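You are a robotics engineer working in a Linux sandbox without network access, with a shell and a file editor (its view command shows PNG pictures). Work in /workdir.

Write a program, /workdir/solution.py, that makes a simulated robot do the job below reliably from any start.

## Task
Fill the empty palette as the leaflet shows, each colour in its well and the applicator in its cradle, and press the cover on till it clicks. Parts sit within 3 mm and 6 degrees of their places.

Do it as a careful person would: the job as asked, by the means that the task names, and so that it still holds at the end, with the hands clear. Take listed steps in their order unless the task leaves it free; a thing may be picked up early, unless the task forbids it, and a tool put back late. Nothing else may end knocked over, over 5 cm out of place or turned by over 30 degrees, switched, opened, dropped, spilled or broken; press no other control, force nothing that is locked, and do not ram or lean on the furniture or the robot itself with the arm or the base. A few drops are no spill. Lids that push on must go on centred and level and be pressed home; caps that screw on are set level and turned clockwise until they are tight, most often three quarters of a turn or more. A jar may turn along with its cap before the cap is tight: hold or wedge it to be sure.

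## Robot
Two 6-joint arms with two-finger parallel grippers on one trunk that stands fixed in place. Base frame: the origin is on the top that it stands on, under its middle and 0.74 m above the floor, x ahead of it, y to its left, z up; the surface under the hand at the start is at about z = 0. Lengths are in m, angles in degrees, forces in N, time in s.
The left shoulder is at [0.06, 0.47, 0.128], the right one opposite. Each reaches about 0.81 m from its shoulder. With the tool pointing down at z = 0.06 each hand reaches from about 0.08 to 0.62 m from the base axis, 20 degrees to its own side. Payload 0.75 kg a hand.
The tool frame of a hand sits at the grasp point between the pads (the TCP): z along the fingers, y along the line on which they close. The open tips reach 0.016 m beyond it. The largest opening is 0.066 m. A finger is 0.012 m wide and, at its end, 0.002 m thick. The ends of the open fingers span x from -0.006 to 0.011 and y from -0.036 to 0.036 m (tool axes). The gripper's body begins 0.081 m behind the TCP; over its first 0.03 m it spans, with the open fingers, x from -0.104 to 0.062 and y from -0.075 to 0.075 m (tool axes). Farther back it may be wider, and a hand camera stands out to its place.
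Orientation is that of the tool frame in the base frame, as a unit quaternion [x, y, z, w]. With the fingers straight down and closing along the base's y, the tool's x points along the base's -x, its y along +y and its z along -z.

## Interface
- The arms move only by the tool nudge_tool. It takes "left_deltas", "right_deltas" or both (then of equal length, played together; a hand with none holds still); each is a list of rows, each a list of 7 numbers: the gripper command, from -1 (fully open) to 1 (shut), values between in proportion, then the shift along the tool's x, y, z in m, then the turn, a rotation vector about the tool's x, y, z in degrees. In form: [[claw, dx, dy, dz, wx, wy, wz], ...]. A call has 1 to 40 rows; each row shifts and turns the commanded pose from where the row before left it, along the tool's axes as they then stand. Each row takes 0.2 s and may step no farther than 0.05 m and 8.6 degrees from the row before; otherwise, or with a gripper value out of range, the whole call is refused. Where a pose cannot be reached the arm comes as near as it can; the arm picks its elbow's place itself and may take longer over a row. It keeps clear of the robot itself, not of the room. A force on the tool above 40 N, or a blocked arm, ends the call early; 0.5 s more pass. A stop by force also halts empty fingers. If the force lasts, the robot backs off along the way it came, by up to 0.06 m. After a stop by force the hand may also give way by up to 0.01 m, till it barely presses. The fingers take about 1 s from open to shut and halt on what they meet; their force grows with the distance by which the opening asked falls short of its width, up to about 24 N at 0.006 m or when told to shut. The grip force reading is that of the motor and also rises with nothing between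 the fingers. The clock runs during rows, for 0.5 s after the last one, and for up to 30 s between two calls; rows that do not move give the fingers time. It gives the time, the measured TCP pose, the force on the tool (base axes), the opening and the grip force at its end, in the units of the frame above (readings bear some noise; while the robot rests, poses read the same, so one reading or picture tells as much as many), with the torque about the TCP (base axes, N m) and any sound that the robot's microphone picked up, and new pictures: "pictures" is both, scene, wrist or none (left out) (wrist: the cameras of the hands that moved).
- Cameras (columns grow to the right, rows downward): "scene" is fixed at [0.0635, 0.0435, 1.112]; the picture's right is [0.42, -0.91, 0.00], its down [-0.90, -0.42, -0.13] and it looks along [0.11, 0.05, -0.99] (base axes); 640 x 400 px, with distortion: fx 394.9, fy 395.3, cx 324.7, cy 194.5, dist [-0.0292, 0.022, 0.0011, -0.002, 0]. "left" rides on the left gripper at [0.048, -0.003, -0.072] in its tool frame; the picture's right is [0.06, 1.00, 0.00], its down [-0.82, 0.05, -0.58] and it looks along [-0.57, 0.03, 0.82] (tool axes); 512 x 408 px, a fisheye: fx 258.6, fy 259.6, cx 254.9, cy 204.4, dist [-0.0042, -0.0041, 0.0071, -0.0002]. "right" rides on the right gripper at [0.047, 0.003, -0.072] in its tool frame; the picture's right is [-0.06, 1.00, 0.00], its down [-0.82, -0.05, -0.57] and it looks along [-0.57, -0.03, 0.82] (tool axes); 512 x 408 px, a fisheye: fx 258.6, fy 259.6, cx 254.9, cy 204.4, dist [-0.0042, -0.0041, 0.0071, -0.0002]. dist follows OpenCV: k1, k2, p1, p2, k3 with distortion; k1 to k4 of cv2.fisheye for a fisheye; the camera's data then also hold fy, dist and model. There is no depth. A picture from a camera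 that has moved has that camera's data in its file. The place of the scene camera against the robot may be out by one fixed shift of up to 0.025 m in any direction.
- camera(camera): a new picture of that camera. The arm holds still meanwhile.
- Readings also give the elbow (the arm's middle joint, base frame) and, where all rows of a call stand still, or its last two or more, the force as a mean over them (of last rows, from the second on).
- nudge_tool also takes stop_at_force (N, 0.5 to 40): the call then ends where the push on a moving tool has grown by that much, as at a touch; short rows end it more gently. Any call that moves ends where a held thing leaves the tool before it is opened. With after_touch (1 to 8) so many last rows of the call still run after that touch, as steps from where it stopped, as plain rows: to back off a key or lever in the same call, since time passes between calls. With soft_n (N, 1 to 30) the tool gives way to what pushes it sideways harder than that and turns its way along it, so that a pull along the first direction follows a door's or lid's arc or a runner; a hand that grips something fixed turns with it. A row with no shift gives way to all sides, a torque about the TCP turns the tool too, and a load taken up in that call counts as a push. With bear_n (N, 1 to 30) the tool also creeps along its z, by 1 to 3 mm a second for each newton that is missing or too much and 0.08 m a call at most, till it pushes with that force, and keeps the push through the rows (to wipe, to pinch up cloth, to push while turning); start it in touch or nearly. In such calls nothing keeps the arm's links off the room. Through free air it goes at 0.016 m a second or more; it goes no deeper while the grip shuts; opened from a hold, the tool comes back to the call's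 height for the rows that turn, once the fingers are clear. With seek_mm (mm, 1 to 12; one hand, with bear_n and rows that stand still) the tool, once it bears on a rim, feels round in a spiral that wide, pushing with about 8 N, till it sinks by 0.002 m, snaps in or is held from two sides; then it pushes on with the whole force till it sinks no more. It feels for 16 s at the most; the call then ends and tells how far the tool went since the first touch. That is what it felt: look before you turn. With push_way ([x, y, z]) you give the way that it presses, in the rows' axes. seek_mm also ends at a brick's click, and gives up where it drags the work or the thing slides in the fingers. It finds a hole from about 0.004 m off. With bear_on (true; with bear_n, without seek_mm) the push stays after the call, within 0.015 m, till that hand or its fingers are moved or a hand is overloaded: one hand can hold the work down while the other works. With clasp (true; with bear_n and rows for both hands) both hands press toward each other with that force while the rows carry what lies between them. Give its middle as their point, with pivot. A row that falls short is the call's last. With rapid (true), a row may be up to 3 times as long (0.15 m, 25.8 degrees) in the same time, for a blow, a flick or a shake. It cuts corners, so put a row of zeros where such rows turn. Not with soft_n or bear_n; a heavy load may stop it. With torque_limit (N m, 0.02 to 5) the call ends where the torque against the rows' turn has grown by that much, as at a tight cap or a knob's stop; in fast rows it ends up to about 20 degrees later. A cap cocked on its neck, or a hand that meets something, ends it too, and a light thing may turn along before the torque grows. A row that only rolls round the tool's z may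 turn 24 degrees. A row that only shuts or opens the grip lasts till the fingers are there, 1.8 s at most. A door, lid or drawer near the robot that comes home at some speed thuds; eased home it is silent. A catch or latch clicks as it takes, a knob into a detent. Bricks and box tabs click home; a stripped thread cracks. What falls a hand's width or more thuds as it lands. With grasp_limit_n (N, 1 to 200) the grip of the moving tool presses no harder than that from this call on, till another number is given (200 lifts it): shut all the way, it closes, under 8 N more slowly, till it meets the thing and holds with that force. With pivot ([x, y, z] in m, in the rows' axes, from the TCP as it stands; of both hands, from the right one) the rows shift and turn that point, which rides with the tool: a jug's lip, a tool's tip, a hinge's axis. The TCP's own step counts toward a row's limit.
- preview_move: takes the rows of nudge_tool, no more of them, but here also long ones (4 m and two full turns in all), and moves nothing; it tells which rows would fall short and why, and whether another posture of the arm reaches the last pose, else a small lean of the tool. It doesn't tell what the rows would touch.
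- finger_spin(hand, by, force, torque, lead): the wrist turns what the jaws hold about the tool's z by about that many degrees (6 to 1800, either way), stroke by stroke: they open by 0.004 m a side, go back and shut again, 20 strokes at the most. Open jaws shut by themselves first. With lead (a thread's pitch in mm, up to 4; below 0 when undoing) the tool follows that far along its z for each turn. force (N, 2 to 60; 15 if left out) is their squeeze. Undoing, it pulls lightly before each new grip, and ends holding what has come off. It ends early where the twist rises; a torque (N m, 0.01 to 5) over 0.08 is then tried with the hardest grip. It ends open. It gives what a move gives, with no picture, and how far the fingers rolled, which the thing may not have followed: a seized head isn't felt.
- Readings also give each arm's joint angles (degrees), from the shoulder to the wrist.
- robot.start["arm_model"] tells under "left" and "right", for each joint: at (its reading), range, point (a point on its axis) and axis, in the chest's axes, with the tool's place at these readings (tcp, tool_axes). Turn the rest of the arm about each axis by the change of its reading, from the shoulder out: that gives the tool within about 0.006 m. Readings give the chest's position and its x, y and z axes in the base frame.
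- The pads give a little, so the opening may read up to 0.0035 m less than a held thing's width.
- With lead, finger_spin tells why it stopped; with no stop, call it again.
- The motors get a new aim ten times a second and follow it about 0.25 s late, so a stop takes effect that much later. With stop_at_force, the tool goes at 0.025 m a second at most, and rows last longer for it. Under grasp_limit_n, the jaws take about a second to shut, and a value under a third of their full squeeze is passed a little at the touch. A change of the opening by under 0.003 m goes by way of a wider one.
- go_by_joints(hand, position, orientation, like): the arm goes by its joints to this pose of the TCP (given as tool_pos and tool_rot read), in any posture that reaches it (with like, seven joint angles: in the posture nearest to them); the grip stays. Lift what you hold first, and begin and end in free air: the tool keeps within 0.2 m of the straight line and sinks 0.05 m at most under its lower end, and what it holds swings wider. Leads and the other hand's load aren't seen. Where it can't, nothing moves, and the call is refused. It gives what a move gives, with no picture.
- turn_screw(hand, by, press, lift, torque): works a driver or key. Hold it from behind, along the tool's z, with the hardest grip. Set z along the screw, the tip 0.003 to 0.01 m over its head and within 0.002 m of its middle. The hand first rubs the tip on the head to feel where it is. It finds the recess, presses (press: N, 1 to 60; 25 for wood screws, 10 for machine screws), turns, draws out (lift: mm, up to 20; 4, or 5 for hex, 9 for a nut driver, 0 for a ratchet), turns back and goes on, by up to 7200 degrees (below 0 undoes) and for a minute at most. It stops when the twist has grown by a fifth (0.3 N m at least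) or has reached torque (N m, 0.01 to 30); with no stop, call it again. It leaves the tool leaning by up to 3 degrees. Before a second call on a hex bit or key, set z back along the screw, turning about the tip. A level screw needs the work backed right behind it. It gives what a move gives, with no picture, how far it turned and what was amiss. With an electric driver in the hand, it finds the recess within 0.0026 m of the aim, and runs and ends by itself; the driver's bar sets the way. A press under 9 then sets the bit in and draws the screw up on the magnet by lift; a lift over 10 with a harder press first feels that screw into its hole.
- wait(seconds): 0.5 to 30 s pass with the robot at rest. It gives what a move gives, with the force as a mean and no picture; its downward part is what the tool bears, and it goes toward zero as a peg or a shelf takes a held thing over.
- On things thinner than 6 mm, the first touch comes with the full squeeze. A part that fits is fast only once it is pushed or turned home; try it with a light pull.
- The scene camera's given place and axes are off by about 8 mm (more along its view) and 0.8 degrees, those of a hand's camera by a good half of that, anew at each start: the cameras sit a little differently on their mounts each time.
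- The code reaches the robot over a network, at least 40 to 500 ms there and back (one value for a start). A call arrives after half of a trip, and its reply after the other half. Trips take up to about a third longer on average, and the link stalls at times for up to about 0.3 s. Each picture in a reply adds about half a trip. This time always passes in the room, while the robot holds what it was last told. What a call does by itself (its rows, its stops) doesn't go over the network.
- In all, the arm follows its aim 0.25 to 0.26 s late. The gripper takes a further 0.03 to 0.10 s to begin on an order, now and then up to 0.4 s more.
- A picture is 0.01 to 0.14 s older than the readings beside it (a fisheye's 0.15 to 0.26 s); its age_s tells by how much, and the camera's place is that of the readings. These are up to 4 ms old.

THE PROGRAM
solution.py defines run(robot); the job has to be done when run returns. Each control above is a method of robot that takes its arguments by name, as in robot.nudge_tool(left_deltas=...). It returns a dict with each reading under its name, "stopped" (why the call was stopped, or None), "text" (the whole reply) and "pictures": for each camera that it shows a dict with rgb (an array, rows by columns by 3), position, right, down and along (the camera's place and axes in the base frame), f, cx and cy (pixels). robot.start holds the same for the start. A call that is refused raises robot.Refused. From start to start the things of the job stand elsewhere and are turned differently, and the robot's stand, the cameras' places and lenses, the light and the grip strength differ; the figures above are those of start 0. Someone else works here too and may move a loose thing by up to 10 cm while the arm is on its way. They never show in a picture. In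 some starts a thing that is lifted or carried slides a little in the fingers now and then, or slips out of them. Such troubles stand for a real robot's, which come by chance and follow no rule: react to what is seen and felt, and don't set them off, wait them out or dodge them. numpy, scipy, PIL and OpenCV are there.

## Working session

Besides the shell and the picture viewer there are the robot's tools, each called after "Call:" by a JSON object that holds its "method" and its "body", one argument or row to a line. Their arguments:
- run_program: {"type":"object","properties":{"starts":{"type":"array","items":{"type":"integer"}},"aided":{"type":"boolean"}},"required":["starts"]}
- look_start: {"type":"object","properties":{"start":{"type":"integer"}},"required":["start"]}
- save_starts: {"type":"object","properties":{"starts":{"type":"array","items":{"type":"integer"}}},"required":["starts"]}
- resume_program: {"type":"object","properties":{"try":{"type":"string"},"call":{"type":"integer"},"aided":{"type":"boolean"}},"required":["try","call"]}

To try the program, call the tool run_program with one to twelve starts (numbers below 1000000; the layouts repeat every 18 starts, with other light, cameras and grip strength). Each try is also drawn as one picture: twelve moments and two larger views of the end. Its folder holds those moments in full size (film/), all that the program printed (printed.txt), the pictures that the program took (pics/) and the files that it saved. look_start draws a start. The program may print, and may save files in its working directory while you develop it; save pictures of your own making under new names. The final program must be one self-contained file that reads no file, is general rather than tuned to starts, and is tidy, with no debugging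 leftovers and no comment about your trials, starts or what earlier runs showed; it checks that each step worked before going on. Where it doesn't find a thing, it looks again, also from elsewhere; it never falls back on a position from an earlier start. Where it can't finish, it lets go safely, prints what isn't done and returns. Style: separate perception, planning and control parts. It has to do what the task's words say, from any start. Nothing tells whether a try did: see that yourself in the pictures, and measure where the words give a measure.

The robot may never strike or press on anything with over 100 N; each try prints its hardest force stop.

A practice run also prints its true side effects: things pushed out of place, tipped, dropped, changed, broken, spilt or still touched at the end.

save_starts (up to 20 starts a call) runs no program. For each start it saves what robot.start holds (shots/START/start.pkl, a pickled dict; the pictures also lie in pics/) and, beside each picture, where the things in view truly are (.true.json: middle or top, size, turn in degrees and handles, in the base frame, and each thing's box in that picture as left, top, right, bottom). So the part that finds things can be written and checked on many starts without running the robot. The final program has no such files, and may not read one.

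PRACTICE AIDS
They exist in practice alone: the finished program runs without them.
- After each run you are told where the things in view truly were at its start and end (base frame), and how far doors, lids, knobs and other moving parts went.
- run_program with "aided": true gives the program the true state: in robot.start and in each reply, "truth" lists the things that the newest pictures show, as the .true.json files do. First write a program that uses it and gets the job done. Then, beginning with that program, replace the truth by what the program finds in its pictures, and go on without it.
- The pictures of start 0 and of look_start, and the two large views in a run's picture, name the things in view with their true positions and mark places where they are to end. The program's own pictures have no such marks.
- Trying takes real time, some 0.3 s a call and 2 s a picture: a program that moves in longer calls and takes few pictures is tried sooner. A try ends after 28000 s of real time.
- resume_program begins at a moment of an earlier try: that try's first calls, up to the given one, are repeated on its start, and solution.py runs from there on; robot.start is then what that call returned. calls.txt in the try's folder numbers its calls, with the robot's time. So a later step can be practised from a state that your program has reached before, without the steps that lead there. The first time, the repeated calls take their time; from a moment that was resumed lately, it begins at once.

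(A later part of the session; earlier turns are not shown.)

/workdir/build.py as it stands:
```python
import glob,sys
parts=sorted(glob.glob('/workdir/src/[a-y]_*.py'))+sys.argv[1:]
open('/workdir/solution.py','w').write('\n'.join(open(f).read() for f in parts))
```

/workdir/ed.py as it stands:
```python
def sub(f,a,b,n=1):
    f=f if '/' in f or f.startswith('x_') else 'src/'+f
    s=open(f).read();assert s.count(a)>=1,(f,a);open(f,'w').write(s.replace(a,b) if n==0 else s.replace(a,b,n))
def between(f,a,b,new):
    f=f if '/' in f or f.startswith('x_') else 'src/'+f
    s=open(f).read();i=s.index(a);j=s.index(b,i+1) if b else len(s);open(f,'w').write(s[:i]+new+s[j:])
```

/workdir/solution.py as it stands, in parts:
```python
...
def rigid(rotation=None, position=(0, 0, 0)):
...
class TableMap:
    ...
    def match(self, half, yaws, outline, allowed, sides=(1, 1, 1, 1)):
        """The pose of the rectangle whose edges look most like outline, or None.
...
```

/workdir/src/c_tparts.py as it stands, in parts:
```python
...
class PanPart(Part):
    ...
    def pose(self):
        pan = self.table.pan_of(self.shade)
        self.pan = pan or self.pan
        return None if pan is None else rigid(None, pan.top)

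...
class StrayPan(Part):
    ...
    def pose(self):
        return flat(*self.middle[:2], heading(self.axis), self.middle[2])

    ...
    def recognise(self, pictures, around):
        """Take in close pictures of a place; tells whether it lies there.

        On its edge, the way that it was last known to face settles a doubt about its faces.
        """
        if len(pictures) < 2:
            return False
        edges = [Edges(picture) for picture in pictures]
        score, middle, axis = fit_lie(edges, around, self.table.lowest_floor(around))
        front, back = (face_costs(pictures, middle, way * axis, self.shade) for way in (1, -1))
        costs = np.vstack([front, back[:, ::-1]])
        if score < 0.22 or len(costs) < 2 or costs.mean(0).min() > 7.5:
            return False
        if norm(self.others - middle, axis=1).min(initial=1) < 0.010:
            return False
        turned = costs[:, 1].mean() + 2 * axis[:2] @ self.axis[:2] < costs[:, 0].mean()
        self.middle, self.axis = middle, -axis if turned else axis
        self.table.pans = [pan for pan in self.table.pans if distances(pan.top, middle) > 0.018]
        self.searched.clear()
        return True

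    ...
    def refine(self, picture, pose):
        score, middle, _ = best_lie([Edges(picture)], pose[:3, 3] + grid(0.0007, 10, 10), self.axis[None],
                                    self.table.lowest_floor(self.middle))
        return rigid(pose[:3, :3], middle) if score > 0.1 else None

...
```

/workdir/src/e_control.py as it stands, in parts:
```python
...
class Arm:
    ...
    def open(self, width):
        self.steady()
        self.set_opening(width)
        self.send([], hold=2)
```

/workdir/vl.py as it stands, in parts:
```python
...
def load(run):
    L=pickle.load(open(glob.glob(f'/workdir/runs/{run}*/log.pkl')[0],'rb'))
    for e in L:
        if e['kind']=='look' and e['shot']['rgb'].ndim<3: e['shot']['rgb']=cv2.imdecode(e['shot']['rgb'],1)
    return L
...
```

View /workdir/v/a.png

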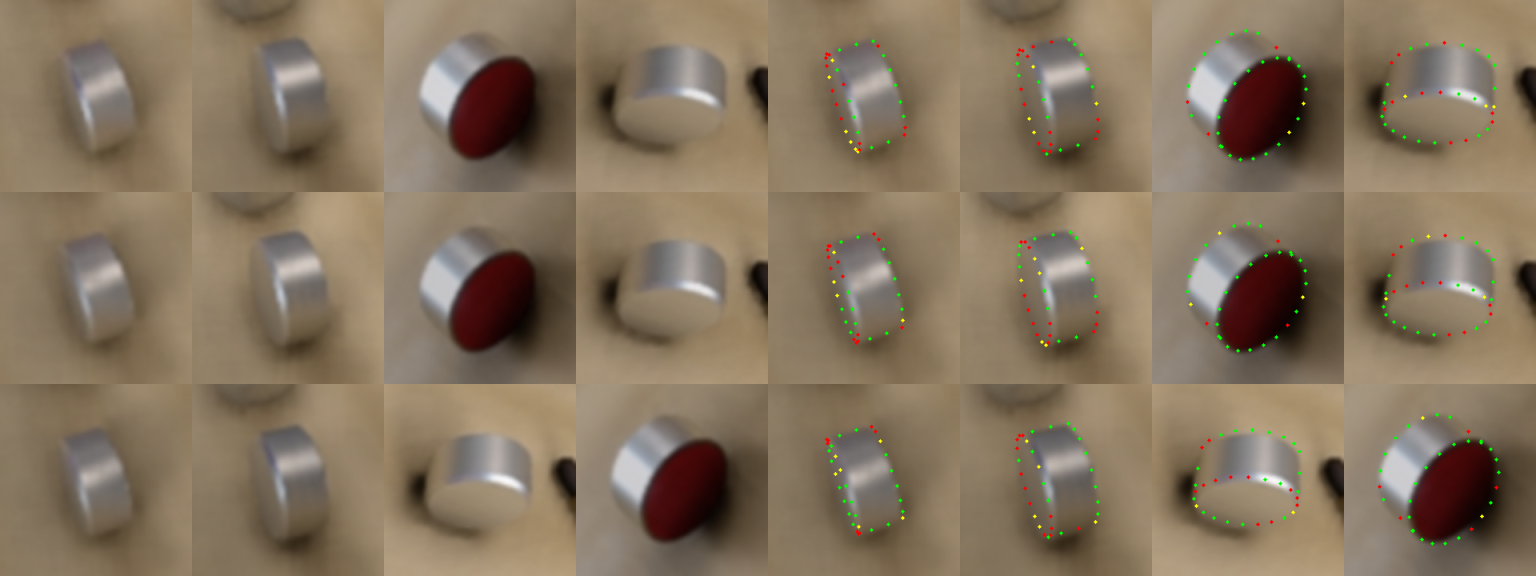

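```bash
cd /workdir; cat > q1.py <<'E'
import pickle
out=pickle.load(open('acc.pkl','rb'))
for k in (.015,.02,.03):
    T=sorted(o[2]-k*o[5].min() for o in out if o[0] and o[4]>1);F=sorted(o[2]-k*o[5].min() for o in out if not o[0] and o[4]>1)
    print(k,[round(x,2) for x in T[:5]],[round(x,2) for x in F[-7:]], sum(o[0] and o[4]<2 for o in out))
E
python q1.py; grep -h "stray refine" runs/02[5-7]*/printed.txt | awk '{print $3}' | sort -n | head -12 | tr '\n' ' '; grep -n "recognise #55\|recognise #101" runs/025_start8/printed.txt | cut -c1-200; sed -n '/DROPPED the blue/,/DROPPED the pink/p' runs/027_start7/printed.txt | cut -c1-200 | head -50
```

```text
0.015 [np.float64(0.2), np.float64(0.2), np.float64(0.21), np.float64(0.23), np.float64(0.24)] [np.float64(0.07), np.float64(0.07), np.float64(0.07), np.float64(0.08), np.float64(0.08), np.float64(0.4), np.float64(0.43)] 0
0.02 [np.float64(0.19), np.float64(0.2), np.float64(0.2), np.float64(0.23), np.float64(0.23)] [np.float64(0.05), np.float64(0.05), np.float64(0.06), np.float64(0.06), np.float64(0.07), np.float64(0.38), np.float64(0.41)] 0
0.03 [np.float64(0.18), np.float64(0.19), np.float64(0.19), np.float64(0.21), np.float64(0.21)] [np.float64(0.02), np.float64(0.02), np.float64(0.02), np.float64(0.04), np.float64(0.05), np.float64(0.34), np.float64(0.36)] 0
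0.08 0.11 0.14 0.14 0.15 0.20 0.20 0.20 0.21 0.22 0.22 0.24 43:  recognise #55 n4 orange False score 0.01 at [341.8 -81.1  13. ] from [-3. -6. -9.] axis 6 costs [[16.1, 15.6, 16.8, 16.5], []] lean 0 TRUE (array([-45.2, -17.1,  -1. ]), 0)
86:  recognise #101 n4 black False score 0.01 at [342.8 -79.6  13. ] from [-1.   2.5 -9. ] axis 7 costs [[11.2, 10.4, 10.7, 11.0], []] lean 0 TRUE (array([ 2.8, 38.4, -6. ]), 0)
DROPPED the blue pan at [376.   65.9  89.1] ([0.328, 0.051, 0.007], 0)
Setback: the blue pan is not in the fingers
    #22 no palette
  recognise #22 n4 blue False score 0.12 at [372.9  42.   21.5] from [ 18.  -11.5  10.5] axis 51 costs 2 [15.6  3.4] lean 0 TRUE (array([44.9, -9. , 14.5]), 0)
  likely 16 rank [0] [[330, 50, 7], [463, 104, 23], [271, -49, 16], [229, 118, 29], [274, 62, 13], [271, -74, 22]]
  recognise #29 n4 blue True score 0.42 at [330.   49.9   6.5] from [0. 0. 0.] axis 3 costs 4 [ 1.4 23.2] lean 3 TRUE (array([ 2. , -1.1, -0.5]), 0)

[162s #29] the blue pan at [330.   49.9  13. ] right t-20 d-8.5 turn270 spin180 c2.5 
    tri dz -0.3 slopes 0.50 0.06
    grasp err [-0.6  0.2  1. ] crept [-1.  -0.9 -1.6] opening 0.0279
    held [ 4.8 -0.1  8. ] d 0.6  true [ 4.7 -0.4  7.5] tilt 0
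    held [ 4.8 -0.1  8. ] d 0.0  true [ 4.7 -0.4  6.7] tilt 0
    hover [-1.1 -0.3  9.4] pressed [-1.8 -0.9  3.6 -0.1  0.3 -0.1] [-2.5, -1.5, 5.5]
    seated #34 [-0.8 -0.4  1.3 10.5  5.3  0. ] 1.86 TRUE [ 1.  -1.3] [0.006, 0.027] tilt 12
    seated #35 [-0.6  0.9  2.6  8.5  5.8  0. ] 2.30 TRUE [ 1.  -1.3] [0.006, 0.027] tilt 12
    seated #36 [-0.6  0.9  2.7  8.8  5.2  0. ] 2.31 TRUE [ 1.  -1.3] [0.006, 0.027] tilt 12
Setback: the blue pan does not sit in its place

[216s #36] the blue pan at [357.2 -92.2  22.7] right t-20 d-8.5 turn105 spin90 c0.5 
    refine FAILED
Setback: the blue pan is not where it was
  recognise #41 n4 blue True score 0.45 at [355.8 -92.5  16. ] from [-1.  0. -6.] axis 14 costs 4 [ 1.2 23. ] lean 14 TRUE (array([ 1.8, -0.5,  0. ]), 12)
  righting right tilt -30 -> 20 lean 14 -> 24 d-3.0 c1.6 spot [140.  -40.1  12. ]
    stray refine 0.38 [1.4 0.7 0. ]
    stray refine 0.45 [ 0.  -0.7  0. ]
    tri dz -0.4 slopes 0.54 0.05
    grasp err [ 0.9 -0.9 -0.5] crept [0.3 0.6 0.5] opening 0.0281
    #48 no palette
  recognise #48 n4 blue True score 0.40 at [143.9 -36.9   6. ] from [ 3.  3. -5.] axis 1 costs 4 [ 2.  22.4] lean 1 TRUE (array([ 2.9, -0.9, -1. ]), 0)

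[289s #48] the blue pan at [143.9 -36.9  12.5] right t-20 d-8.5 turn75 spin60 c0.6 
    tri dz 0.1 slopes 0.73 0.08
    grasp err [-1.3 -0.5 -0.6] crept [-1. -1. -0.] opening 0.0278
    held [ 3.2 -0.1 10.7] d 1.6  true [ 2.9 -0.7 10.5] tilt 1
    held [ 3.2 -0.1 10.7] d 0.0  true [ 3.2 -1.   9.7] tilt 1
    hover [-0.2  0.3  9.4] pressed [-0.5 -0.4  0.1  0.2  0.1  0.4] [0.2, 0.5, 3.0]
    seated #53 [-0.1 -0.5  0.5  0.4 -0.3  0. ] 0.29 TRUE [-0.   0.7] [0.007, 0.02] tilt 0

[321s #53] the pink pan at [169.6 154.3  13. ] left t-20 d-6.0 turn285 spin345 c8.7 
    tri dz -0.8 slopes 0.69 0.12
    grasp err [ 1.3 -0.6  0.1] crept [-0.2  0.6  0.2] opening 0.0277
DROPPED the pink pan at [287.8 -21.8  89.9] ([0.355, -0.045, 0.014], 0)
  DROPPED the blue pan ([0.328, 0.051, 0.007], 0)
  108s #18 the blue pan is not in the fingers
  216s #36 the blue pan does not sit in its place
  222s #37 the blue pan is not where it was
  DROPPED the pink pan ([0.355, -0.045, 0.014], 0)
```

```bash
cd /workdir; cat > /tmp/e.py <<'E'
from ed import *
sub('c_tparts.py','''        if score < 0.22 or len(costs) < 2 or costs.mean(0).min() > 7.5:
''','''        if len(costs) < 2 or costs.mean(0).min() > min(7.5, 50 * (score - 0.125)):
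''')
sub('c_tparts.py','''        On its edge, the way that it was last known to face settles a doubt about its faces.
''','''        The fainter its edges, the better its faces must match. On its edge, the way that it was
        last known to face settles a doubt about which face is which.
''')
sub('c_tparts.py','return rigid(pose[:3, :3], middle) if score > 0.1 else None','return rigid(pose[:3, :3], middle) if score > 0.02 else None')
E
python /tmp/e.py; python build.py; awk 'length>120{print FILENAME": "FNR": "length}' solution.py; cp solution.py v2_solution.py; rm -rf src_v2; cp -r src src_v2; md5sum solution.py
```

```text
eaba280007ee54b713bd157a9e330a20  solution.py
```

Call:
{"method": "run_program", "body": {
  "starts": [300,301,302,303,304,305,306,307,308,309,310,311]
}}

```text
start 300: the program ran to its end; ended at 845 s after 324 calls; force stops 0; side effects: none; picture: runs/028_start300/film.png
truly, at the start (base frame, m): empty palette middle [0.384, -0.049, 0.009], turned 178.0 degrees; cream eyeshadow pan middle [0.481, 0.329, 0.007], turned 176.0 degrees; yellow eyeshadow pan middle [0.587, 0.204, 0.007], turned 179.0 degrees; orange eyeshadow pan middle [0.322, 0.278, 0.011], turned -53.0 degrees; red eyeshadow pan middle [0.245, 0.166, 0.011], turned 67.0 degrees; pink eyeshadow pan middle [0.227, 0.042, 0.007], turned -27.0 degrees; purple eyeshadow pan middle [0.411, 0.154, 0.011], turned -63.0 degrees; blue eyeshadow pan middle [0.399, 0.365, 0.007], turned 35.0 degrees; teal eyeshadow pan middle [0.263, 0.221, 0.011], turned 27.0 degrees; green eyeshadow pan middle [0.264, 0.356, 0.007], turned -68.0 degrees; brown eyeshadow pan middle [0.172, 0.143, 0.007], turned 137.0 degrees; grey eyeshadow pan middle [0.079, 0.22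, 0.007], turned 60.0 degrees; black eyeshadow pan middle [0.066, 0.143, 0.007], turned -55.0 degrees; double-ended applicator middle [0.195, -0.109, 0.005], turned 48.0 degrees; clear palette cover middle [0.362, -0.346, 0.024], turned -83.0 degrees; white eyeshadow pan middle [0.317, 0.164, 0.011], turned 90.0 degrees
truly, at the end (base frame, m): empty palette middle [0.384, -0.049, 0.009], turned 178.0 degrees; cream eyeshadow pan middle [0.451, -0.104, 0.014], turned -6.0 degrees; yellow eyeshadow pan middle [0.405, -0.103, 0.014], turned 162.0 degrees; orange eyeshadow pan middle [0.36, -0.101, 0.014], turned 80.0 degrees; red eyeshadow pan middle [0.313, -0.1, 0.014], turned -55.0 degrees; pink eyeshadow pan middle [0.453, -0.061, 0.014], turned -75.0 degrees; purple eyeshadow pan middle [0.406, -0.061, 0.014], turned -171.0 degrees; blue eyeshadow pan middle [0.361, -0.06, 0.014], turned 152.0 degrees; teal eyeshadow pan middle [0.315, -0.058, 0.014], turned -127.0 degrees; green eyeshadow pan middle [0.454, -0.02, 0.014], turned 110.0 degrees; brown eyeshadow pan middle [0.408, -0.018, 0.014], turned -2.0 degrees; grey eyeshadow pan middle [0.362, -0.017, 0.014], turned -152.0 degrees; black eyeshadow pan middle [0.316, -0.016, 0.014], turned 63.0 degrees; double-ended applicator middle [0.386, 0.015, 0.017], turned 178.0 degrees; clear palette cover middle [0.384, -0.049, 0.025], turned -2.0 degrees; palette cover tray middle [0.334, -0.349, 0.005], turned -83.0 degrees

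start 301: the program ran to its end; ended at 766 s after 317 calls; force stops 0; side effects: none; picture: runs/028_start301/film.png
truly, at the start (base frame, m): empty palette middle [0.345, -0.068, 0.009], turned -90.0 degrees; cream eyeshadow pan middle [0.605, 0.336, 0.007], turned -101.0 degrees; yellow eyeshadow pan middle [0.466, -0.17, 0.007], turned -82.0 degrees; orange eyeshadow pan middle [0.427, 0.377, 0.007], turned -48.0 degrees; red eyeshadow pan middle [0.57, 0.194, 0.007], turned -79.0 degrees; pink eyeshadow pan middle [0.575, 0.258, 0.007], turned -38.0 degrees; purple eyeshadow pan middle [0.365, 0.1, 0.011], turned -142.0 degrees; blue eyeshadow pan middle [0.242, 0.097, 0.011], turned -162.0 degrees; teal eyeshadow pan middle [0.427, 0.17, 0.011], turned -62.0 degrees; green eyeshadow pan middle [0.351, 0.213, 0.011], turned 117.0 degrees; brown eyeshadow pan middle [0.129, 0.209, 0.007], turned -71.0 degrees; grey eyeshadow pan middle [0.478, 0.015, 0.007], turned 101.0 degrees; black eyeshadow pan middle [0.267, 0.276, 0.011], turned 48.0 degrees; double-ended applicator middle [0.196, -0.108, 0.005], turned 121.0 degrees; clear palette cover middle [0.341, -0.366, 0.024], turned -93.0 degrees; gold eyeshadow pan middle [0.376, 0.283, 0.011], turned 90.0 degrees
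truly, at the end (base frame, m): empty palette middle [0.345, -0.068, 0.009], turned -90.0 degrees; cream eyeshadow pan middle [0.398, 0.001, 0.014], turned -131.0 degrees; yellow eyeshadow pan middle [0.397, -0.045, 0.014], turned -37.0 degrees; orange eyeshadow pan middle [0.398, -0.091, 0.014], turned -138.0 degrees; red eyeshadow pan middle [0.398, -0.137, 0.014], turned 130.0 degrees; pink eyeshadow pan middle [0.356, 0.001, 0.014], turned -67.0 degrees; purple eyeshadow pan middle [0.356, -0.046, 0.014], turned 84.0 degrees; blue eyeshadow pan middle [0.356, -0.09, 0.014], turned 74.0 degrees; teal eyeshadow pan middle [0.355, -0.137, 0.014], turned -128.0 degrees; green eyeshadow pan middle [0.314, 0.001, 0.014], turned 178.0 degrees; brown eyeshadow pan middle [0.314, -0.045, 0.014], turned -176.0 degrees; grey eyeshadow pan middle [0.314, -0.09, 0.014], turned 87.0 degrees; black eyeshadow pan middle [0.313, -0.137, 0.014], turned 3.0 degrees; double-ended applicator middle [0.281, -0.068, 0.017], turned 89.0 degrees; clear palette cover middle [0.345, -0.068, 0.025], turned -90.0 degrees; palette cover tray middle [0.313, -0.364, 0.005], turned -93.0 degrees
Setback: the purple pan is not where it was
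Setback: the teal pan is not where it was
Setback: the teal pan is not where it was

start 302: the program ran to its end; ended at 772 s after 292 calls; force stops 0; side effects: none; picture: runs/028_start302/film.png
truly, at the start (base frame, m): empty palette middle [0.37, -0.071, 0.009], turned -4.0 degrees; cream eyeshadow pan middle [0.254, 0.364, 0.007], turned 149.0 degrees; yellow eyeshadow pan middle [0.636, 0.264, 0.007], turned -42.0 degrees; orange eyeshadow pan middle [0.373, 0.148, 0.011], turned -152.0 degrees; red eyeshadow pan middle [0.152, 0.227, 0.007], turned -21.0 degrees; pink eyeshadow pan middle [0.074, 0.172, 0.007], turned -81.0 degrees; purple eyeshadow pan middle [0.264, 0.091, 0.011], turned 144.0 degrees; blue eyeshadow pan middle [0.313, 0.294, 0.011], turned -152.0 degrees; teal eyeshadow pan middle [0.174, 0.137, 0.007], turned -126.0 degrees; green eyeshadow pan middle [0.23, 0.024, 0.007], turned -7.0 degrees; brown eyeshadow pan middle [0.163, 0.022, 0.007], turned 36.0 degrees; grey eyeshadow pan middle [0.532, 0.264, 0.007], turned 138.0 degrees; black eyeshadow pan middle [0.421, 0.366, 0.007], turned 70.0 degrees; double-ended applicator middle [0.161, -0.085, 0.005], turned -80.0 degrees; clear palette cover middle [0.346, -0.368, 0.024], turned -96.0 degrees; gold eyeshadow pan middle [0.376, 0.283, 0.011], turned 90.0 degrees
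truly, at the end (base frame, m): empty palette middle [0.373, -0.074, 0.009], turned -3.0 degrees; cream eyeshadow pan middle [0.307, -0.016, 0.014], turned 128.0 degrees; yellow eyeshadow pan middle [0.353, -0.02, 0.014], turned -104.0 degrees; orange eyeshadow pan middle [0.399, -0.022, 0.014], turned -21.0 degrees; red eyeshadow pan middle [0.445, -0.025, 0.014], turned 140.0 degrees; pink eyeshadow pan middle [0.305, -0.058, 0.014], turned 35.0 degrees; purple eyeshadow pan middle [0.351, -0.062, 0.014], turned -54.0 degrees; blue eyeshadow pan middle [0.397, -0.064, 0.014], turned -141.0 degrees; teal eyeshadow pan middle [0.442, -0.067, 0.014], turned -143.0 degrees; green eyeshadow pan middle [0.302, -0.101, 0.014], turned -55.0 degrees; brown eyeshadow pan middle [0.348, -0.103, 0.014], turned 79.0 degrees; grey eyeshadow pan middle [0.394, -0.107, 0.014], turned 14.0 degrees; black eyeshadow pan middle [0.44, -0.109, 0.014], turned -70.0 degrees; double-ended applicator middle [0.368, -0.138, 0.017], turned 177.0 degrees; clear palette cover middle [0.373, -0.074, 0.025], turned -4.0 degrees; palette cover tray middle [0.318, -0.365, 0.005], turned -96.0 degrees
Setback: the cream pan is not where it was
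Setback: the cream pan is not where it was
Setback: the fingers do not get down to the cream pan

start 303: the program ran to its end; ended at 809 s after 283 calls; force stops 0; side effects: none; picture: runs/028_start303/film.png
truly, at the start (base frame, m): empty palette middle [0.345, -0.018, 0.009], turned -90.0 degrees; cream eyeshadow pan middle [0.145, 0.327, 0.007], turned 179.0 degrees; yellow eyeshadow pan middle [0.588, 0.291, 0.007], turned 170.0 degrees; orange eyeshadow pan middle [0.15, 0.094, 0.007], turned 64.0 degrees; red eyeshadow pan middle [0.463, 0.071, 0.007], turned 155.0 degrees; pink eyeshadow pan middle [0.569, 0.233, 0.007], turned 108.0 degrees; purple eyeshadow pan middle [0.101, 0.207, 0.007], turned -175.0 degrees; blue eyeshadow pan middle [0.524, 0.351, 0.007], turned 110.0 degrees; teal eyeshadow pan middle [0.245, 0.22, 0.011], turned 124.0 degrees; green eyeshadow pan middle [0.437, 0.444, 0.007], turned -37.0 degrees; brown eyeshadow pan middle [0.091, 0.337, 0.007], turned 121.0 degrees; grey eyeshadow pan middle [0.424, 0.167, 0.011], turned -116.0 degrees; black eyeshadow pan middle [0.162, 0.154, 0.007], turned 61.0 degrees; double-ended applicator middle [0.219, -0.005, 0.005], turned 104.0 degrees; clear palette cover middle [0.336, -0.295, 0.024], turned -95.0 degrees; gold eyeshadow pan middle [0.376, 0.333, 0.011], turned 90.0 degrees
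truly, at the end (base frame, m): empty palette middle [0.345, -0.018, 0.009], turned -90.0 degrees; cream eyeshadow pan middle [0.398, 0.051, 0.014], turned -59.0 degrees; yellow eyeshadow pan middle [0.399, 0.004, 0.014], turned 141.0 degrees; orange eyeshadow pan middle [0.399, -0.041, 0.014], turned -132.0 degrees; red eyeshadow pan middle [0.398, -0.087, 0.014], turned 94.0 degrees; pink eyeshadow pan middle [0.356, 0.051, 0.014], turned 109.0 degrees; purple eyeshadow pan middle [0.357, 0.005, 0.014], turned -9.0 degrees; blue eyeshadow pan middle [0.357, -0.041, 0.014], turned 6.0 degrees; teal eyeshadow pan middle [0.357, -0.087, 0.014], turned -145.0 degrees; green eyeshadow pan middle [0.315, 0.05, 0.014], turned -43.0 degrees; brown eyeshadow pan middle [0.314, 0.005, 0.014], turned 60.0 degrees; grey eyeshadow pan middle [0.314, -0.041, 0.014], turned 155.0 degrees; black eyeshadow pan middle [0.314, -0.088, 0.014], turned -90.0 degrees; double-ended applicator middle [0.281, -0.02, 0.017], turned 90.0 degrees; clear palette cover middle [0.345, -0.018, 0.025], turned -90.0 degrees; gold eyeshadow pan middle [0.376, 0.333, 0.011], turned 90.0 degrees
Setback: the green pan is not found

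start 304: the program ran to its end; ended at 829 s after 301 calls; force stops 0; side effects: none; picture: runs/028_start304/film.png
truly, at the start (base frame, m): empty palette middle [0.304, -0.057, 0.009], turned -164.0 degrees; cream eyeshadow pan middle [0.635, 0.24, 0.007], turned 78.0 degrees; yellow eyeshadow pan middle [0.463, -0.029, 0.007], turned 143.0 degrees; orange eyeshadow pan middle [0.382, 0.115, 0.011], turned 36.0 degrees; red eyeshadow pan middle [0.47, 0.362, 0.007], turned 19.0 degrees; pink eyeshadow pan middle [0.562, 0.379, 0.007], turned -19.0 degrees; purple eyeshadow pan middle [0.362, 0.359, 0.007], turned 152.0 degrees; blue eyeshadow pan middle [0.221, 0.4, 0.007], turned 130.0 degrees; teal eyeshadow pan middle [0.521, 0.195, 0.007], turned -62.0 degrees; green eyeshadow pan middle [0.312, 0.263, 0.011], turned -10.0 degrees; brown eyeshadow pan middle [0.289, 0.087, 0.011], turned -25.0 degrees; grey eyeshadow pan middle [0.13, 0.062, 0.007], turned -179.0 degrees; black eyeshadow pan middle [0.172, 0.158, 0.007], turned 131.0 degrees; double-ended applicator middle [0.251, -0.372, 0.009], turned -90.0 degrees; clear palette cover middle [0.358, -0.331, 0.024], turned -84.0 degrees; white eyeshadow pan middle [0.317, 0.164, 0.011], turned 90.0 degrees
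truly, at the end (base frame, m): empty palette middle [0.304, -0.057, 0.009], turned -164.0 degrees; cream eyeshadow pan middle [0.385, -0.09, 0.014], turned -11.0 degrees; yellow eyeshadow pan middle [0.34, -0.102, 0.014], turned 38.0 degrees; orange eyeshadow pan middle [0.297, -0.114, 0.014], turned -22.0 degrees; red eyeshadow pan middle [0.251, -0.127, 0.014], turned -71.0 degrees; pink eyeshadow pan middle [0.374, -0.049, 0.014], turned -5.0 degrees; purple eyeshadow pan middle [0.329, -0.061, 0.014], turned -103.0 degrees; blue eyeshadow pan middle [0.285, -0.073, 0.014], turned -50.0 degrees; teal eyeshadow pan middle [0.24, -0.087, 0.014], turned -77.0 degrees; green eyeshadow pan middle [0.362, -0.008, 0.014], turned 80.0 degrees; brown eyeshadow pan middle [0.318, -0.021, 0.014], turned -118.0 degrees; grey eyeshadow pan middle [0.273, -0.033, 0.014], turned -57.0 degrees; black eyeshadow pan middle [0.229, -0.046, 0.014], turned 11.0 degrees; double-ended applicator middle [0.286, 0.005, 0.017], turned -164.0 degrees; clear palette cover middle [0.304, -0.057, 0.025], turned 16.0 degrees; palette cover tray middle [0.332, -0.335, 0.005], turned -84.0 degrees
Setback: the cream pan is not where it was
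Setback: the cream pan is not where it was
Setback: the fingers do not get down to the orange pan

start 305: the program ran to its end; ended at 658 s after 268 calls; force stops 0; side effects: none; picture: runs/028_start305/film.png
truly, at the start (base frame, m): empty palette middle [0.293, -0.062, 0.009], turned -100.0 degrees; cream eyeshadow pan middle [0.365, 0.149, 0.011], turned -67.0 degrees; yellow eyeshadow pan middle [0.295, 0.11, 0.011], turned 46.0 degrees; orange eyeshadow pan middle [0.241, 0.087, 0.011], turned -175.0 degrees; red eyeshadow pan middle [0.463, -0.114, 0.007], turned -43.0 degrees; pink eyeshadow pan middle [0.155, 0.107, 0.007], turned 131.0 degrees; purple eyeshadow pan middle [0.124, -0.161, 0.007], turned 164.0 degrees; blue eyeshadow pan middle [0.429, 0.104, 0.011], turned 173.0 degrees; teal eyeshadow pan middle [0.452, 0.369, 0.007], turned 151.0 degrees; green eyeshadow pan middle [0.476, 0.016, 0.007], turned 96.0 degrees; brown eyeshadow pan middle [0.139, 0.348, 0.007], turned 47.0 degrees; grey eyeshadow pan middle [0.581, 0.203, 0.007], turned 58.0 degrees; black eyeshadow pan middle [0.093, 0.287, 0.007], turned -112.0 degrees; double-ended applicator middle [0.121, -0.313, 0.005], turned 123.0 degrees; clear palette cover middle [0.362, -0.371, 0.024], turned -91.0 degrees; white eyeshadow pan middle [0.317, 0.164, 0.011], turned 90.0 degrees
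truly, at the end (base frame, m): empty palette middle [0.294, -0.063, 0.009], turned -100.0 degrees; cream eyeshadow pan middle [0.358, -0.005, 0.014], turned 28.0 degrees; yellow eyeshadow pan middle [0.35, -0.05, 0.014], turned 171.0 degrees; orange eyeshadow pan middle [0.342, -0.096, 0.014], turned -111.0 degrees; red eyeshadow pan middle [0.334, -0.14, 0.014], turned -98.0 degrees; pink eyeshadow pan middle [0.317, 0.003, 0.014], turned 121.0 degrees; purple eyeshadow pan middle [0.309, -0.042, 0.014], turned 79.0 degrees; blue eyeshadow pan middle [0.301, -0.088, 0.014], turned 104.0 degrees; teal eyeshadow pan middle [0.293, -0.133, 0.014], turned -98.0 degrees; green eyeshadow pan middle [0.276, 0.01, 0.014], turned 160.0 degrees; brown eyeshadow pan middle [0.267, -0.035, 0.014], turned -53.0 degrees; grey eyeshadow pan middle [0.26, -0.081, 0.014], turned 19.0 degrees; black eyeshadow pan middle [0.251, -0.125, 0.014], turned 103.0 degrees; double-ended applicator middle [0.231, -0.052, 0.017], turned 80.0 degrees; clear palette cover middle [0.294, -0.063, 0.025], turned -100.0 degrees; palette cover tray middle [0.334, -0.371, 0.005], turned -91.0 degrees

start 306: the program ran to its end; ended at 678 s after 262 calls; force stops 0; side effects: none; picture: runs/028_start306/film.png
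truly, at the start (base frame, m): empty palette middle [0.345, -0.018, 0.009], turned -90.0 degrees; cream eyeshadow pan middle [0.155, 0.164, 0.007], turned 169.0 degrees; yellow eyeshadow pan middle [0.533, 0.391, 0.007], turned 122.0 degrees; orange eyeshadow pan middle [0.136, 0.276, 0.007], turned -74.0 degrees; red eyeshadow pan middle [0.244, 0.464, 0.007], turned -34.0 degrees; pink eyeshadow pan middle [0.411, 0.446, 0.007], turned -162.0 degrees; purple eyeshadow pan middle [0.265, 0.173, 0.011], turned -164.0 degrees; blue eyeshadow pan middle [0.181, -0.091, 0.007], turned -37.0 degrees; teal eyeshadow pan middle [0.227, 0.406, 0.007], turned -15.0 degrees; green eyeshadow pan middle [0.181, 0.093, 0.007], turned -47.0 degrees; brown eyeshadow pan middle [0.471, -0.003, 0.007], turned 125.0 degrees; grey eyeshadow pan middle [0.434, 0.238, 0.011], turned -38.0 degrees; black eyeshadow pan middle [0.574, 0.333, 0.007], turned 44.0 degrees; double-ended applicator middle [0.098, -0.278, 0.005], turned 95.0 degrees; clear palette cover middle [0.364, -0.325, 0.024], turned -104.0 degrees; palette cover tray middle [0.337, -0.318, 0.005], turned -104.0 degrees
truly, at the end (base frame, m): empty palette middle [0.345, -0.018, 0.009], turned -90.0 degrees; cream eyeshadow pan middle [0.397, 0.051, 0.014], turned 107.0 degrees; yellow eyeshadow pan middle [0.398, 0.005, 0.014], turned -178.0 degrees; orange eyeshadow pan middle [0.397, -0.041, 0.014], turned 77.0 degrees; red eyeshadow pan middle [0.399, -0.087, 0.014], turned 161.0 degrees; pink eyeshadow pan middle [0.356, 0.052, 0.014], turned -146.0 degrees; purple eyeshadow pan middle [0.356, 0.006, 0.014], turned 92.0 degrees; blue eyeshadow pan middle [0.355, -0.041, 0.014], turned -142.0 degrees; teal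 eyeshadow pan middle [0.356, -0.087, 0.014], turned 75.0 degrees; green eyeshadow pan middle [0.314, 0.051, 0.014], turned 13.0 degrees; brown eyeshadow pan middle [0.315, 0.005, 0.014], turned -176.0 degrees; grey eyeshadow pan middle [0.314, -0.041, 0.014], turned -129.0 degrees; black eyeshadow pan middle [0.314, -0.087, 0.014], turned 60.0 degrees; double-ended applicator middle [0.281, -0.017, 0.017], turned 89.0 degrees; clear palette cover middle [0.345, -0.018, 0.025], turned -90.0 degrees; gold eyeshadow pan middle [0.376, 0.333, 0.011], turned 90.0 degrees
Setback: the blue pan is not where it was
Setback: the blue pan is not where it was

start 307: the program ran to its end; ended at 755 s after 289 calls; force stops 0; side effects: none; picture: runs/028_start307/film.png
truly, at the start (base frame, m): empty palette middle [0.345, -0.068, 0.009], turned -90.0 degrees; cream eyeshadow pan middle [0.162, 0.005, 0.007], turned -140.0 degrees; yellow eyeshadow pan middle [0.376, 0.108, 0.011], turned 46.0 degrees; orange eyeshadow pan middle [0.241, 0.399, 0.007], turned -114.0 degrees; red eyeshadow pan middle [0.355, 0.386, 0.007], turned -5.0 degrees; pink eyeshadow pan middle [0.256, 0.248, 0.011], turned -180.0 degrees; purple eyeshadow pan middle [0.251, 0.119, 0.011], turned 145.0 degrees; blue eyeshadow pan middle [0.058, 0.177, 0.007], turned 65.0 degrees; teal eyeshadow pan middle [0.312, 0.291, 0.011], turned 176.0 degrees; green eyeshadow pan middle [0.157, 0.361, 0.007], turned -143.0 degrees; brown eyeshadow pan middle [0.167, 0.163, 0.007], turned 180.0 degrees; grey eyeshadow pan middle [0.441, 0.173, 0.011], turned 47.0 degrees; black eyeshadow pan middle [0.516, 0.365, 0.007], turned 52.0 degrees; double-ended applicator middle [0.111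, -0.231, 0.005], turned 61.0 degrees; clear palette cover middle [0.385, -0.369, 0.024], turned -94.0 degrees; white eyeshadow pan middle [0.317, 0.164, 0.011], turned 90.0 degrees
truly, at the end (base frame, m): empty palette middle [0.346, -0.068, 0.009], turned -90.0 degrees; cream eyeshadow pan middle [0.399, 0.001, 0.014], turned -80.0 degrees; yellow eyeshadow pan middle [0.398, -0.045, 0.014], turned 136.0 degrees; orange eyeshadow pan middle [0.398, -0.09, 0.014], turned 6.0 degrees; red eyeshadow pan middle [0.398, -0.136, 0.014], turned -64.0 degrees; pink eyeshadow pan middle [0.357, 0.001, 0.014], turned -119.0 degrees; purple eyeshadow pan middle [0.357, -0.044, 0.014], turned 88.0 degrees; blue eyeshadow pan middle [0.357, -0.09, 0.014], turned 6.0 degrees; teal eyeshadow pan middle [0.356, -0.137, 0.014], turned 176.0 degrees; green eyeshadow pan middle [0.314, 0.002, 0.014], turned 83.0 degrees; brown eyeshadow pan middle [0.315, -0.045, 0.014], turned 77.0 degrees; grey eyeshadow pan middle [0.314, -0.091, 0.014], turned -13.0 degrees; black eyeshadow pan middle [0.315, -0.136, 0.014], turned -7.0 degrees; double-ended applicator middle [0.282, -0.067, 0.017], turned 90.0 degrees; clear palette cover middle [0.346, -0.068, 0.025], turned -90.0 degrees; palette cover tray middle [0.357, -0.367, 0.005], turned -94.0 degrees

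start 308: the program ran to its end; ended at 793 s after 301 calls; force stops 0; side effects: none; picture: runs/028_start308/film.png
truly, at the start (base frame, m): empty palette middle [0.362, -0.086, 0.009], turned 6.0 degrees; cream eyeshadow pan middle [0.266, 0.23, 0.011], turned 89.0 degrees; yellow eyeshadow pan middle [0.612, 0.246, 0.007], turned -126.0 degrees; orange eyeshadow pan middle [0.437, 0.177, 0.011], turned 76.0 degrees; red eyeshadow pan middle [0.541, 0.27, 0.007], turned -70.0 degrees; pink eyeshadow pan middle [0.482, 0.37, 0.007], turned 66.0 degrees; purple eyeshadow pan middle [0.379, 0.092, 0.011], turned 96.0 degrees; blue eyeshadow pan middle [0.179, 0.131, 0.007], turned -97.0 degrees; teal eyeshadow pan middle [0.162, 0.075, 0.007], turned -82.0 degrees; green eyeshadow pan middle [0.24, 0.367, 0.007], turned 11.0 degrees; brown eyeshadow pan middle [0.159, 0.235, 0.007], turned 75.0 degrees; grey eyeshadow pan middle [0.105, 0.197, 0.007], turned 103.0 degrees; black eyeshadow pan middle [0.248, 0.147, 0.011], turned 115.0 degrees; double-ended applicator middle [0.149, -0.23, 0.005], turned 172.0 degrees; clear palette cover middle [0.377, -0.351, 0.024], turned -88.0 degrees; gold eyeshadow pan middle [0.376, 0.283, 0.011], turned 90.0 degrees
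truly, at the end (base frame, m): empty palette middle [0.362, -0.086, 0.009], turned 6.0 degrees; cream eyeshadow pan middle [0.288, -0.041, 0.014], turned -24.0 degrees; yellow eyeshadow pan middle [0.334, -0.036, 0.014], turned -180.0 degrees; orange eyeshadow pan middle [0.379, -0.031, 0.014], turned 22.0 degrees; red eyeshadow pan middle [0.426, -0.027, 0.014], turned -19.0 degrees; pink eyeshadow pan middle [0.292, -0.082, 0.014], turned 137.0 degrees; purple eyeshadow pan middle [0.338, -0.077, 0.014], turned 103.0 degrees; blue eyeshadow pan middle [0.384, -0.072, 0.014], turned 74.0 degrees; teal eyeshadow pan middle [0.43, -0.068, 0.014], turned -165.0 degrees; green eyeshadow pan middle [0.297, -0.123, 0.014], turned 137.0 degrees; brown eyeshadow pan middle [0.342, -0.119, 0.014], turned -128.0 degrees; grey eyeshadow pan middle [0.388, -0.114, 0.014], turned -57.0 degrees; black eyeshadow pan middle [0.433, -0.11, 0.014], turned 48.0 degrees; double-ended applicator middle [0.368, -0.15, 0.017], turned -175.0 degrees; clear palette cover middle [0.362, -0.086, 0.025], turned 6.0 degrees; palette cover tray middle [0.349, -0.352, 0.005], turned -88.0 degrees
Setback: the pink pan does not sit in its place

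start 309: the program ran to its end; ended at 796 s after 313 calls; force stops 0; side effects: none; picture: runs/028_start309/film.png
truly, at the start (base frame, m): empty palette middle [0.345, -0.068, 0.009], turned -90.0 degrees; cream eyeshadow pan middle [0.267, 0.298, 0.011], turned 88.0 degrees; yellow eyeshadow pan middle [0.439, 0.231, 0.011], turned -68.0 degrees; orange eyeshadow pan middle [0.158, 0.247, 0.007], turned 131.0 degrees; red eyeshadow pan middle [0.35, 0.408, 0.007], turned -142.0 degrees; pink eyeshadow pan middle [0.158, 0.156, 0.007], turned -120.0 degrees; purple eyeshadow pan middle [0.225, -0.104, 0.007], turned 83.0 degrees; blue eyeshadow pan middle [0.204, -0.161, 0.007], turned -109.0 degrees; teal eyeshadow pan middle [0.396, 0.171, 0.011], turned 107.0 degrees; green eyeshadow pan middle [0.473, -0.069, 0.007], turned 102.0 degrees; brown eyeshadow pan middle [0.28, 0.227, 0.011], turned 75.0 degrees; grey eyeshadow pan middle [0.174, 0.08, 0.007], turned -136.0 degrees; black eyeshadow pan middle [0.565, 0.157, 0.007], turned -79.0 degrees; double-ended applicator middle [0.181, -0.034, 0.005], turned -96.0 degrees; clear palette cover middle [0.333, -0.357, 0.024], turned -98.0 degrees; white eyeshadow pan middle [0.317, 0.163, 0.011], turned 90.0 degrees
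truly, at the end (base frame, m): empty palette middle [0.345, -0.07, 0.009], turned -90.0 degrees; cream eyeshadow pan middle [0.399, -0.001, 0.014], turned -10.0 degrees; yellow eyeshadow pan middle [0.398, -0.047, 0.014], turned 53.0 degrees; orange eyeshadow pan middle [0.398, -0.093, 0.014], turned -64.0 degrees; red eyeshadow pan middle [0.398, -0.139, 0.014], turned -112.0 degrees; pink eyeshadow pan middle [0.357, 0.0, 0.014], turned 150.0 degrees; purple eyeshadow pan middle [0.357, -0.046, 0.014], turned 99.0 degrees; blue eyeshadow pan middle [0.356, -0.093, 0.014], turned -154.0 degrees; teal eyeshadow pan middle [0.356, -0.139, 0.014], turned 63.0 degrees; green eyeshadow pan middle [0.315, -0.001, 0.014], turned 102.0 degrees; brown eyeshadow pan middle [0.315, -0.046, 0.014], turned -46.0 degrees; grey eyeshadow pan middle [0.314, -0.092, 0.014], turned -47.0 degrees; black eyeshadow pan middle [0.315, -0.139, 0.014], turned -64.0 degrees; double-ended applicator middle [0.281, -0.071, 0.017], turned -91.0 degrees; clear palette cover middle [0.345, -0.07, 0.025], turned -90.0 degrees; palette cover tray middle [0.305, -0.353, 0.005], turned -98.0 degrees
Setback: the cover does not click

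start 310: the program ran to its end; ended at 708 s after 277 calls; force stops 0; side effects: none; picture: runs/028_start310/film.png
truly, at the start (base frame, m): empty palette middle [0.247, -0.021, 0.009], turned -85.0 degrees; cream eyeshadow pan middle [0.187, 0.221, 0.007], turned -110.0 degrees; yellow eyeshadow pan middle [0.461, 0.065, 0.007], turned 89.0 degrees; orange eyeshadow pan middle [0.209, 0.428, 0.007], turned 3.0 degrees; red eyeshadow pan middle [0.536, 0.258, 0.007], turned -15.0 degrees; pink eyeshadow pan middle [0.39, 0.076, 0.007], turned 117.0 degrees; purple eyeshadow pan middle [0.124, 0.209, 0.007], turned -77.0 degrees; blue eyeshadow pan middle [0.443, 0.276, 0.011], turned 165.0 degrees; teal eyeshadow pan middle [0.348, 0.413, 0.007], turned -43.0 degrees; green eyeshadow pan middle [0.401, -0.103, 0.007], turned -175.0 degrees; brown eyeshadow pan middle [0.16, 0.141, 0.007], turned -94.0 degrees; grey eyeshadow pan middle [0.379, 0.47, 0.007], turned -100.0 degrees; black eyeshadow pan middle [0.056, 0.177, 0.007], turned 180.0 degrees; double-ended applicator middle [0.248, -0.272, 0.009], turned -90.0 degrees; clear palette cover middle [0.373, -0.272, 0.024], turned -90.0 degrees; gold eyeshadow pan middle [0.376, 0.333, 0.011], turned 90.0 degrees
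truly, at the end (base frame, m): empty palette middle [0.247, -0.021, 0.009], turned -85.0 degrees; cream eyeshadow pan middle [0.293, 0.052, 0.014], turned -120.0 degrees; yellow eyeshadow pan middle [0.298, 0.006, 0.014], turned 109.0 degrees; orange eyeshadow pan middle [0.302, -0.04, 0.014], turned -142.0 degrees; red eyeshadow pan middle [0.305, -0.085, 0.014], turned 5.0 degrees; pink eyeshadow pan middle [0.252, 0.049, 0.014], turned 122.0 degrees; purple eyeshadow pan middle [0.256, 0.003, 0.014], turned 2.0 degrees; blue eyeshadow pan middle [0.26, -0.044, 0.014], turned 180.0 degrees; teal eyeshadow pan middle [0.264, -0.089, 0.014], turned 98.0 degrees; green eyeshadow pan middle [0.21, 0.045, 0.014], turned -110.0 degrees; brown eyeshadow pan middle [0.214, 0.0, 0.014], turned -150.0 degrees; grey eyeshadow pan middle [0.217, -0.047, 0.014], turned 144.0 degrees; black eyeshadow pan middle [0.223, -0.093, 0.014], turned 125.0 degrees; double-ended applicator middle [0.183, -0.027, 0.017], turned -85.0 degrees; clear palette cover middle [0.247, -0.021, 0.025], turned -85.0 degrees; gold eyeshadow pan middle [0.376, 0.333, 0.011], turned 90.0 degrees
Setback: the blue pan does not sit in its place
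Setback: the blue pan is not where it was

start 311: the program ran to its end; ended at 708 s after 274 calls; force stops 0; side effects: none; picture: runs/028_start311/film.png
truly, at the start (base frame, m): empty palette middle [0.221, -0.034, 0.009], turned 175.0 degrees; cream eyeshadow pan middle [0.143, 0.21, 0.007], turned 45.0 degrees; yellow eyeshadow pan middle [0.219, 0.343, 0.011], turned 65.0 degrees; orange eyeshadow pan middle [0.075, 0.208, 0.007], turned 93.0 degrees; red eyeshadow pan middle [0.254, 0.285, 0.011], turned 50.0 degrees; pink eyeshadow pan middle [0.523, 0.306, 0.007], turned -4.0 degrees; purple eyeshadow pan middle [0.116, 0.148, 0.007], turned -166.0 degrees; blue eyeshadow pan middle [0.366, -0.013, 0.007], turned -175.0 degrees; teal eyeshadow pan middle [0.212, 0.199, 0.011], turned -69.0 degrees; green eyeshadow pan middle [0.237, 0.411, 0.007], turned -171.0 degrees; brown eyeshadow pan middle [0.319, 0.172, 0.011], turned 80.0 degrees; grey eyeshadow pan middle [0.425, 0.01, 0.007], turned -134.0 degrees; black eyeshadow pan middle [0.304, 0.089, 0.007], turned -109.0 degrees; double-ended applicator middle [0.067, -0.206, 0.005], turned -66.0 degrees; clear palette cover middle [0.317, -0.284, 0.024], turned -89.0 degrees; palette cover tray middle [0.289, -0.285, 0.005], turned -89.0 degrees
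truly, at the end (base frame, m): empty palette middle [0.221, -0.034, 0.009], turned 175.0 degrees; cream eyeshadow pan middle [0.285, -0.092, 0.014], turned 161.0 degrees; yellow eyeshadow pan middle [0.239, -0.089, 0.014], turned 61.0 degrees; orange eyeshadow pan middle [0.193, -0.085, 0.014], turned -167.0 degrees; red eyeshadow pan middle [0.148, -0.081, 0.014], turned 159.0 degrees; pink eyeshadow pan middle [0.288, -0.051, 0.014], turned -10.0 degrees; purple eyeshadow pan middle [0.242, -0.047, 0.014], turned -51.0 degrees; blue eyeshadow pan middle [0.197, -0.043, 0.014], turned 121.0 degrees; teal eyeshadow pan middle [0.151, -0.038, 0.014], turned 1.0 degrees; green eyeshadow pan middle [0.292, -0.008, 0.014], turned 79.0 degrees; brown eyeshadow pan middle [0.246, -0.005, 0.014], turned 151.0 degrees; grey eyeshadow pan middle [0.2, 0.0, 0.014], turned -63.0 degrees; black eyeshadow pan middle [0.155, 0.003, 0.014], turned -159.0 degrees; double-ended applicator middle [0.226, 0.03, 0.017], turned 176.0 degrees; clear palette cover middle [0.221, -0.034, 0.025], turned -5.0 degrees; palette cover tray middle [0.289, -0.285, 0.005], turned -89.0 degrees
Setback: the red pan does not sit in its place
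Setback: the red pan is not where it was
Setback: the left arm falls short of its aim
```

```bash
cd /workdir; md5sum solution.py v2_solution.py; ls runs/028_start311 runs/028_start311/film | head -40; head -c 900 runs/028_start311/calls.txt; echo; grep -c . runs/028_start311/calls.txt; ls runs/028_start311/pics | wc -l
```

```text
eaba280007ee54b713bd157a9e330a20  solution.py
eaba280007ee54b713bd157a9e330a20  v2_solution.py
runs/028_start311:
calls.txt
film
film.png
pics
printed.txt
solution.py

runs/028_start311/film:
00_0s.png
01_22s.png
02_55s.png
03_104s.png
04_134s.png
05_174s.png
06_236s.png
07_302s.png
08_374s.png
09_470s.png
10_581s.png
11_708s.png
1 2.0 s nudge_tool
2 5.7 s nudge_tool
3 8.2 s nudge_tool
4 11.2 s nudge_tool
5 13.5 s nudge_tool
6 16.8 s nudge_tool
7 19.4 s nudge_tool
8 22.2 s nudge_tool
9 25.5 s nudge_tool
10 29.8 s nudge_tool
11 32.9 s nudge_tool
12 35.4 s nudge_tool
13 38.1 s nudge_tool
14 41.2 s nudge_tool
15 54.7 s nudge_tool
16 59.6 s nudge_tool
17 63.8 s nudge_tool
18 67.5 s nudge_tool
19 72.1 s nudge_tool
20 96.5 s nudge_tool
21 100.2 s nudge_tool
22 103.6 s nudge_tool
23 106.4 s nudge_tool
24 108.3 s nudge_tool
25 109.3 s nudge_tool
26 110.3 s nudge_tool
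27 111.1 s nudge_tool
28 112.8 s nudge_tool
29 114.4 s nudge_tool
30 120.0 s nudge_tool
31 121.6 s nudge_tool
32 122.9 s nudge_tool
33 123.9 s nudge_tool
34 124.9 s nudge_tool
35 126.7 s nudge_tool
36 127.5 s nudge_tool
37 128.7 s nudge_tool
38 130.6 s nudge_tool
39 133.8 s nudge_tool
40 138.6 s nudge_tool
41 141.7 s nudge_tool
42 143.6 s nudge_tool
43 144.4
274
210
```

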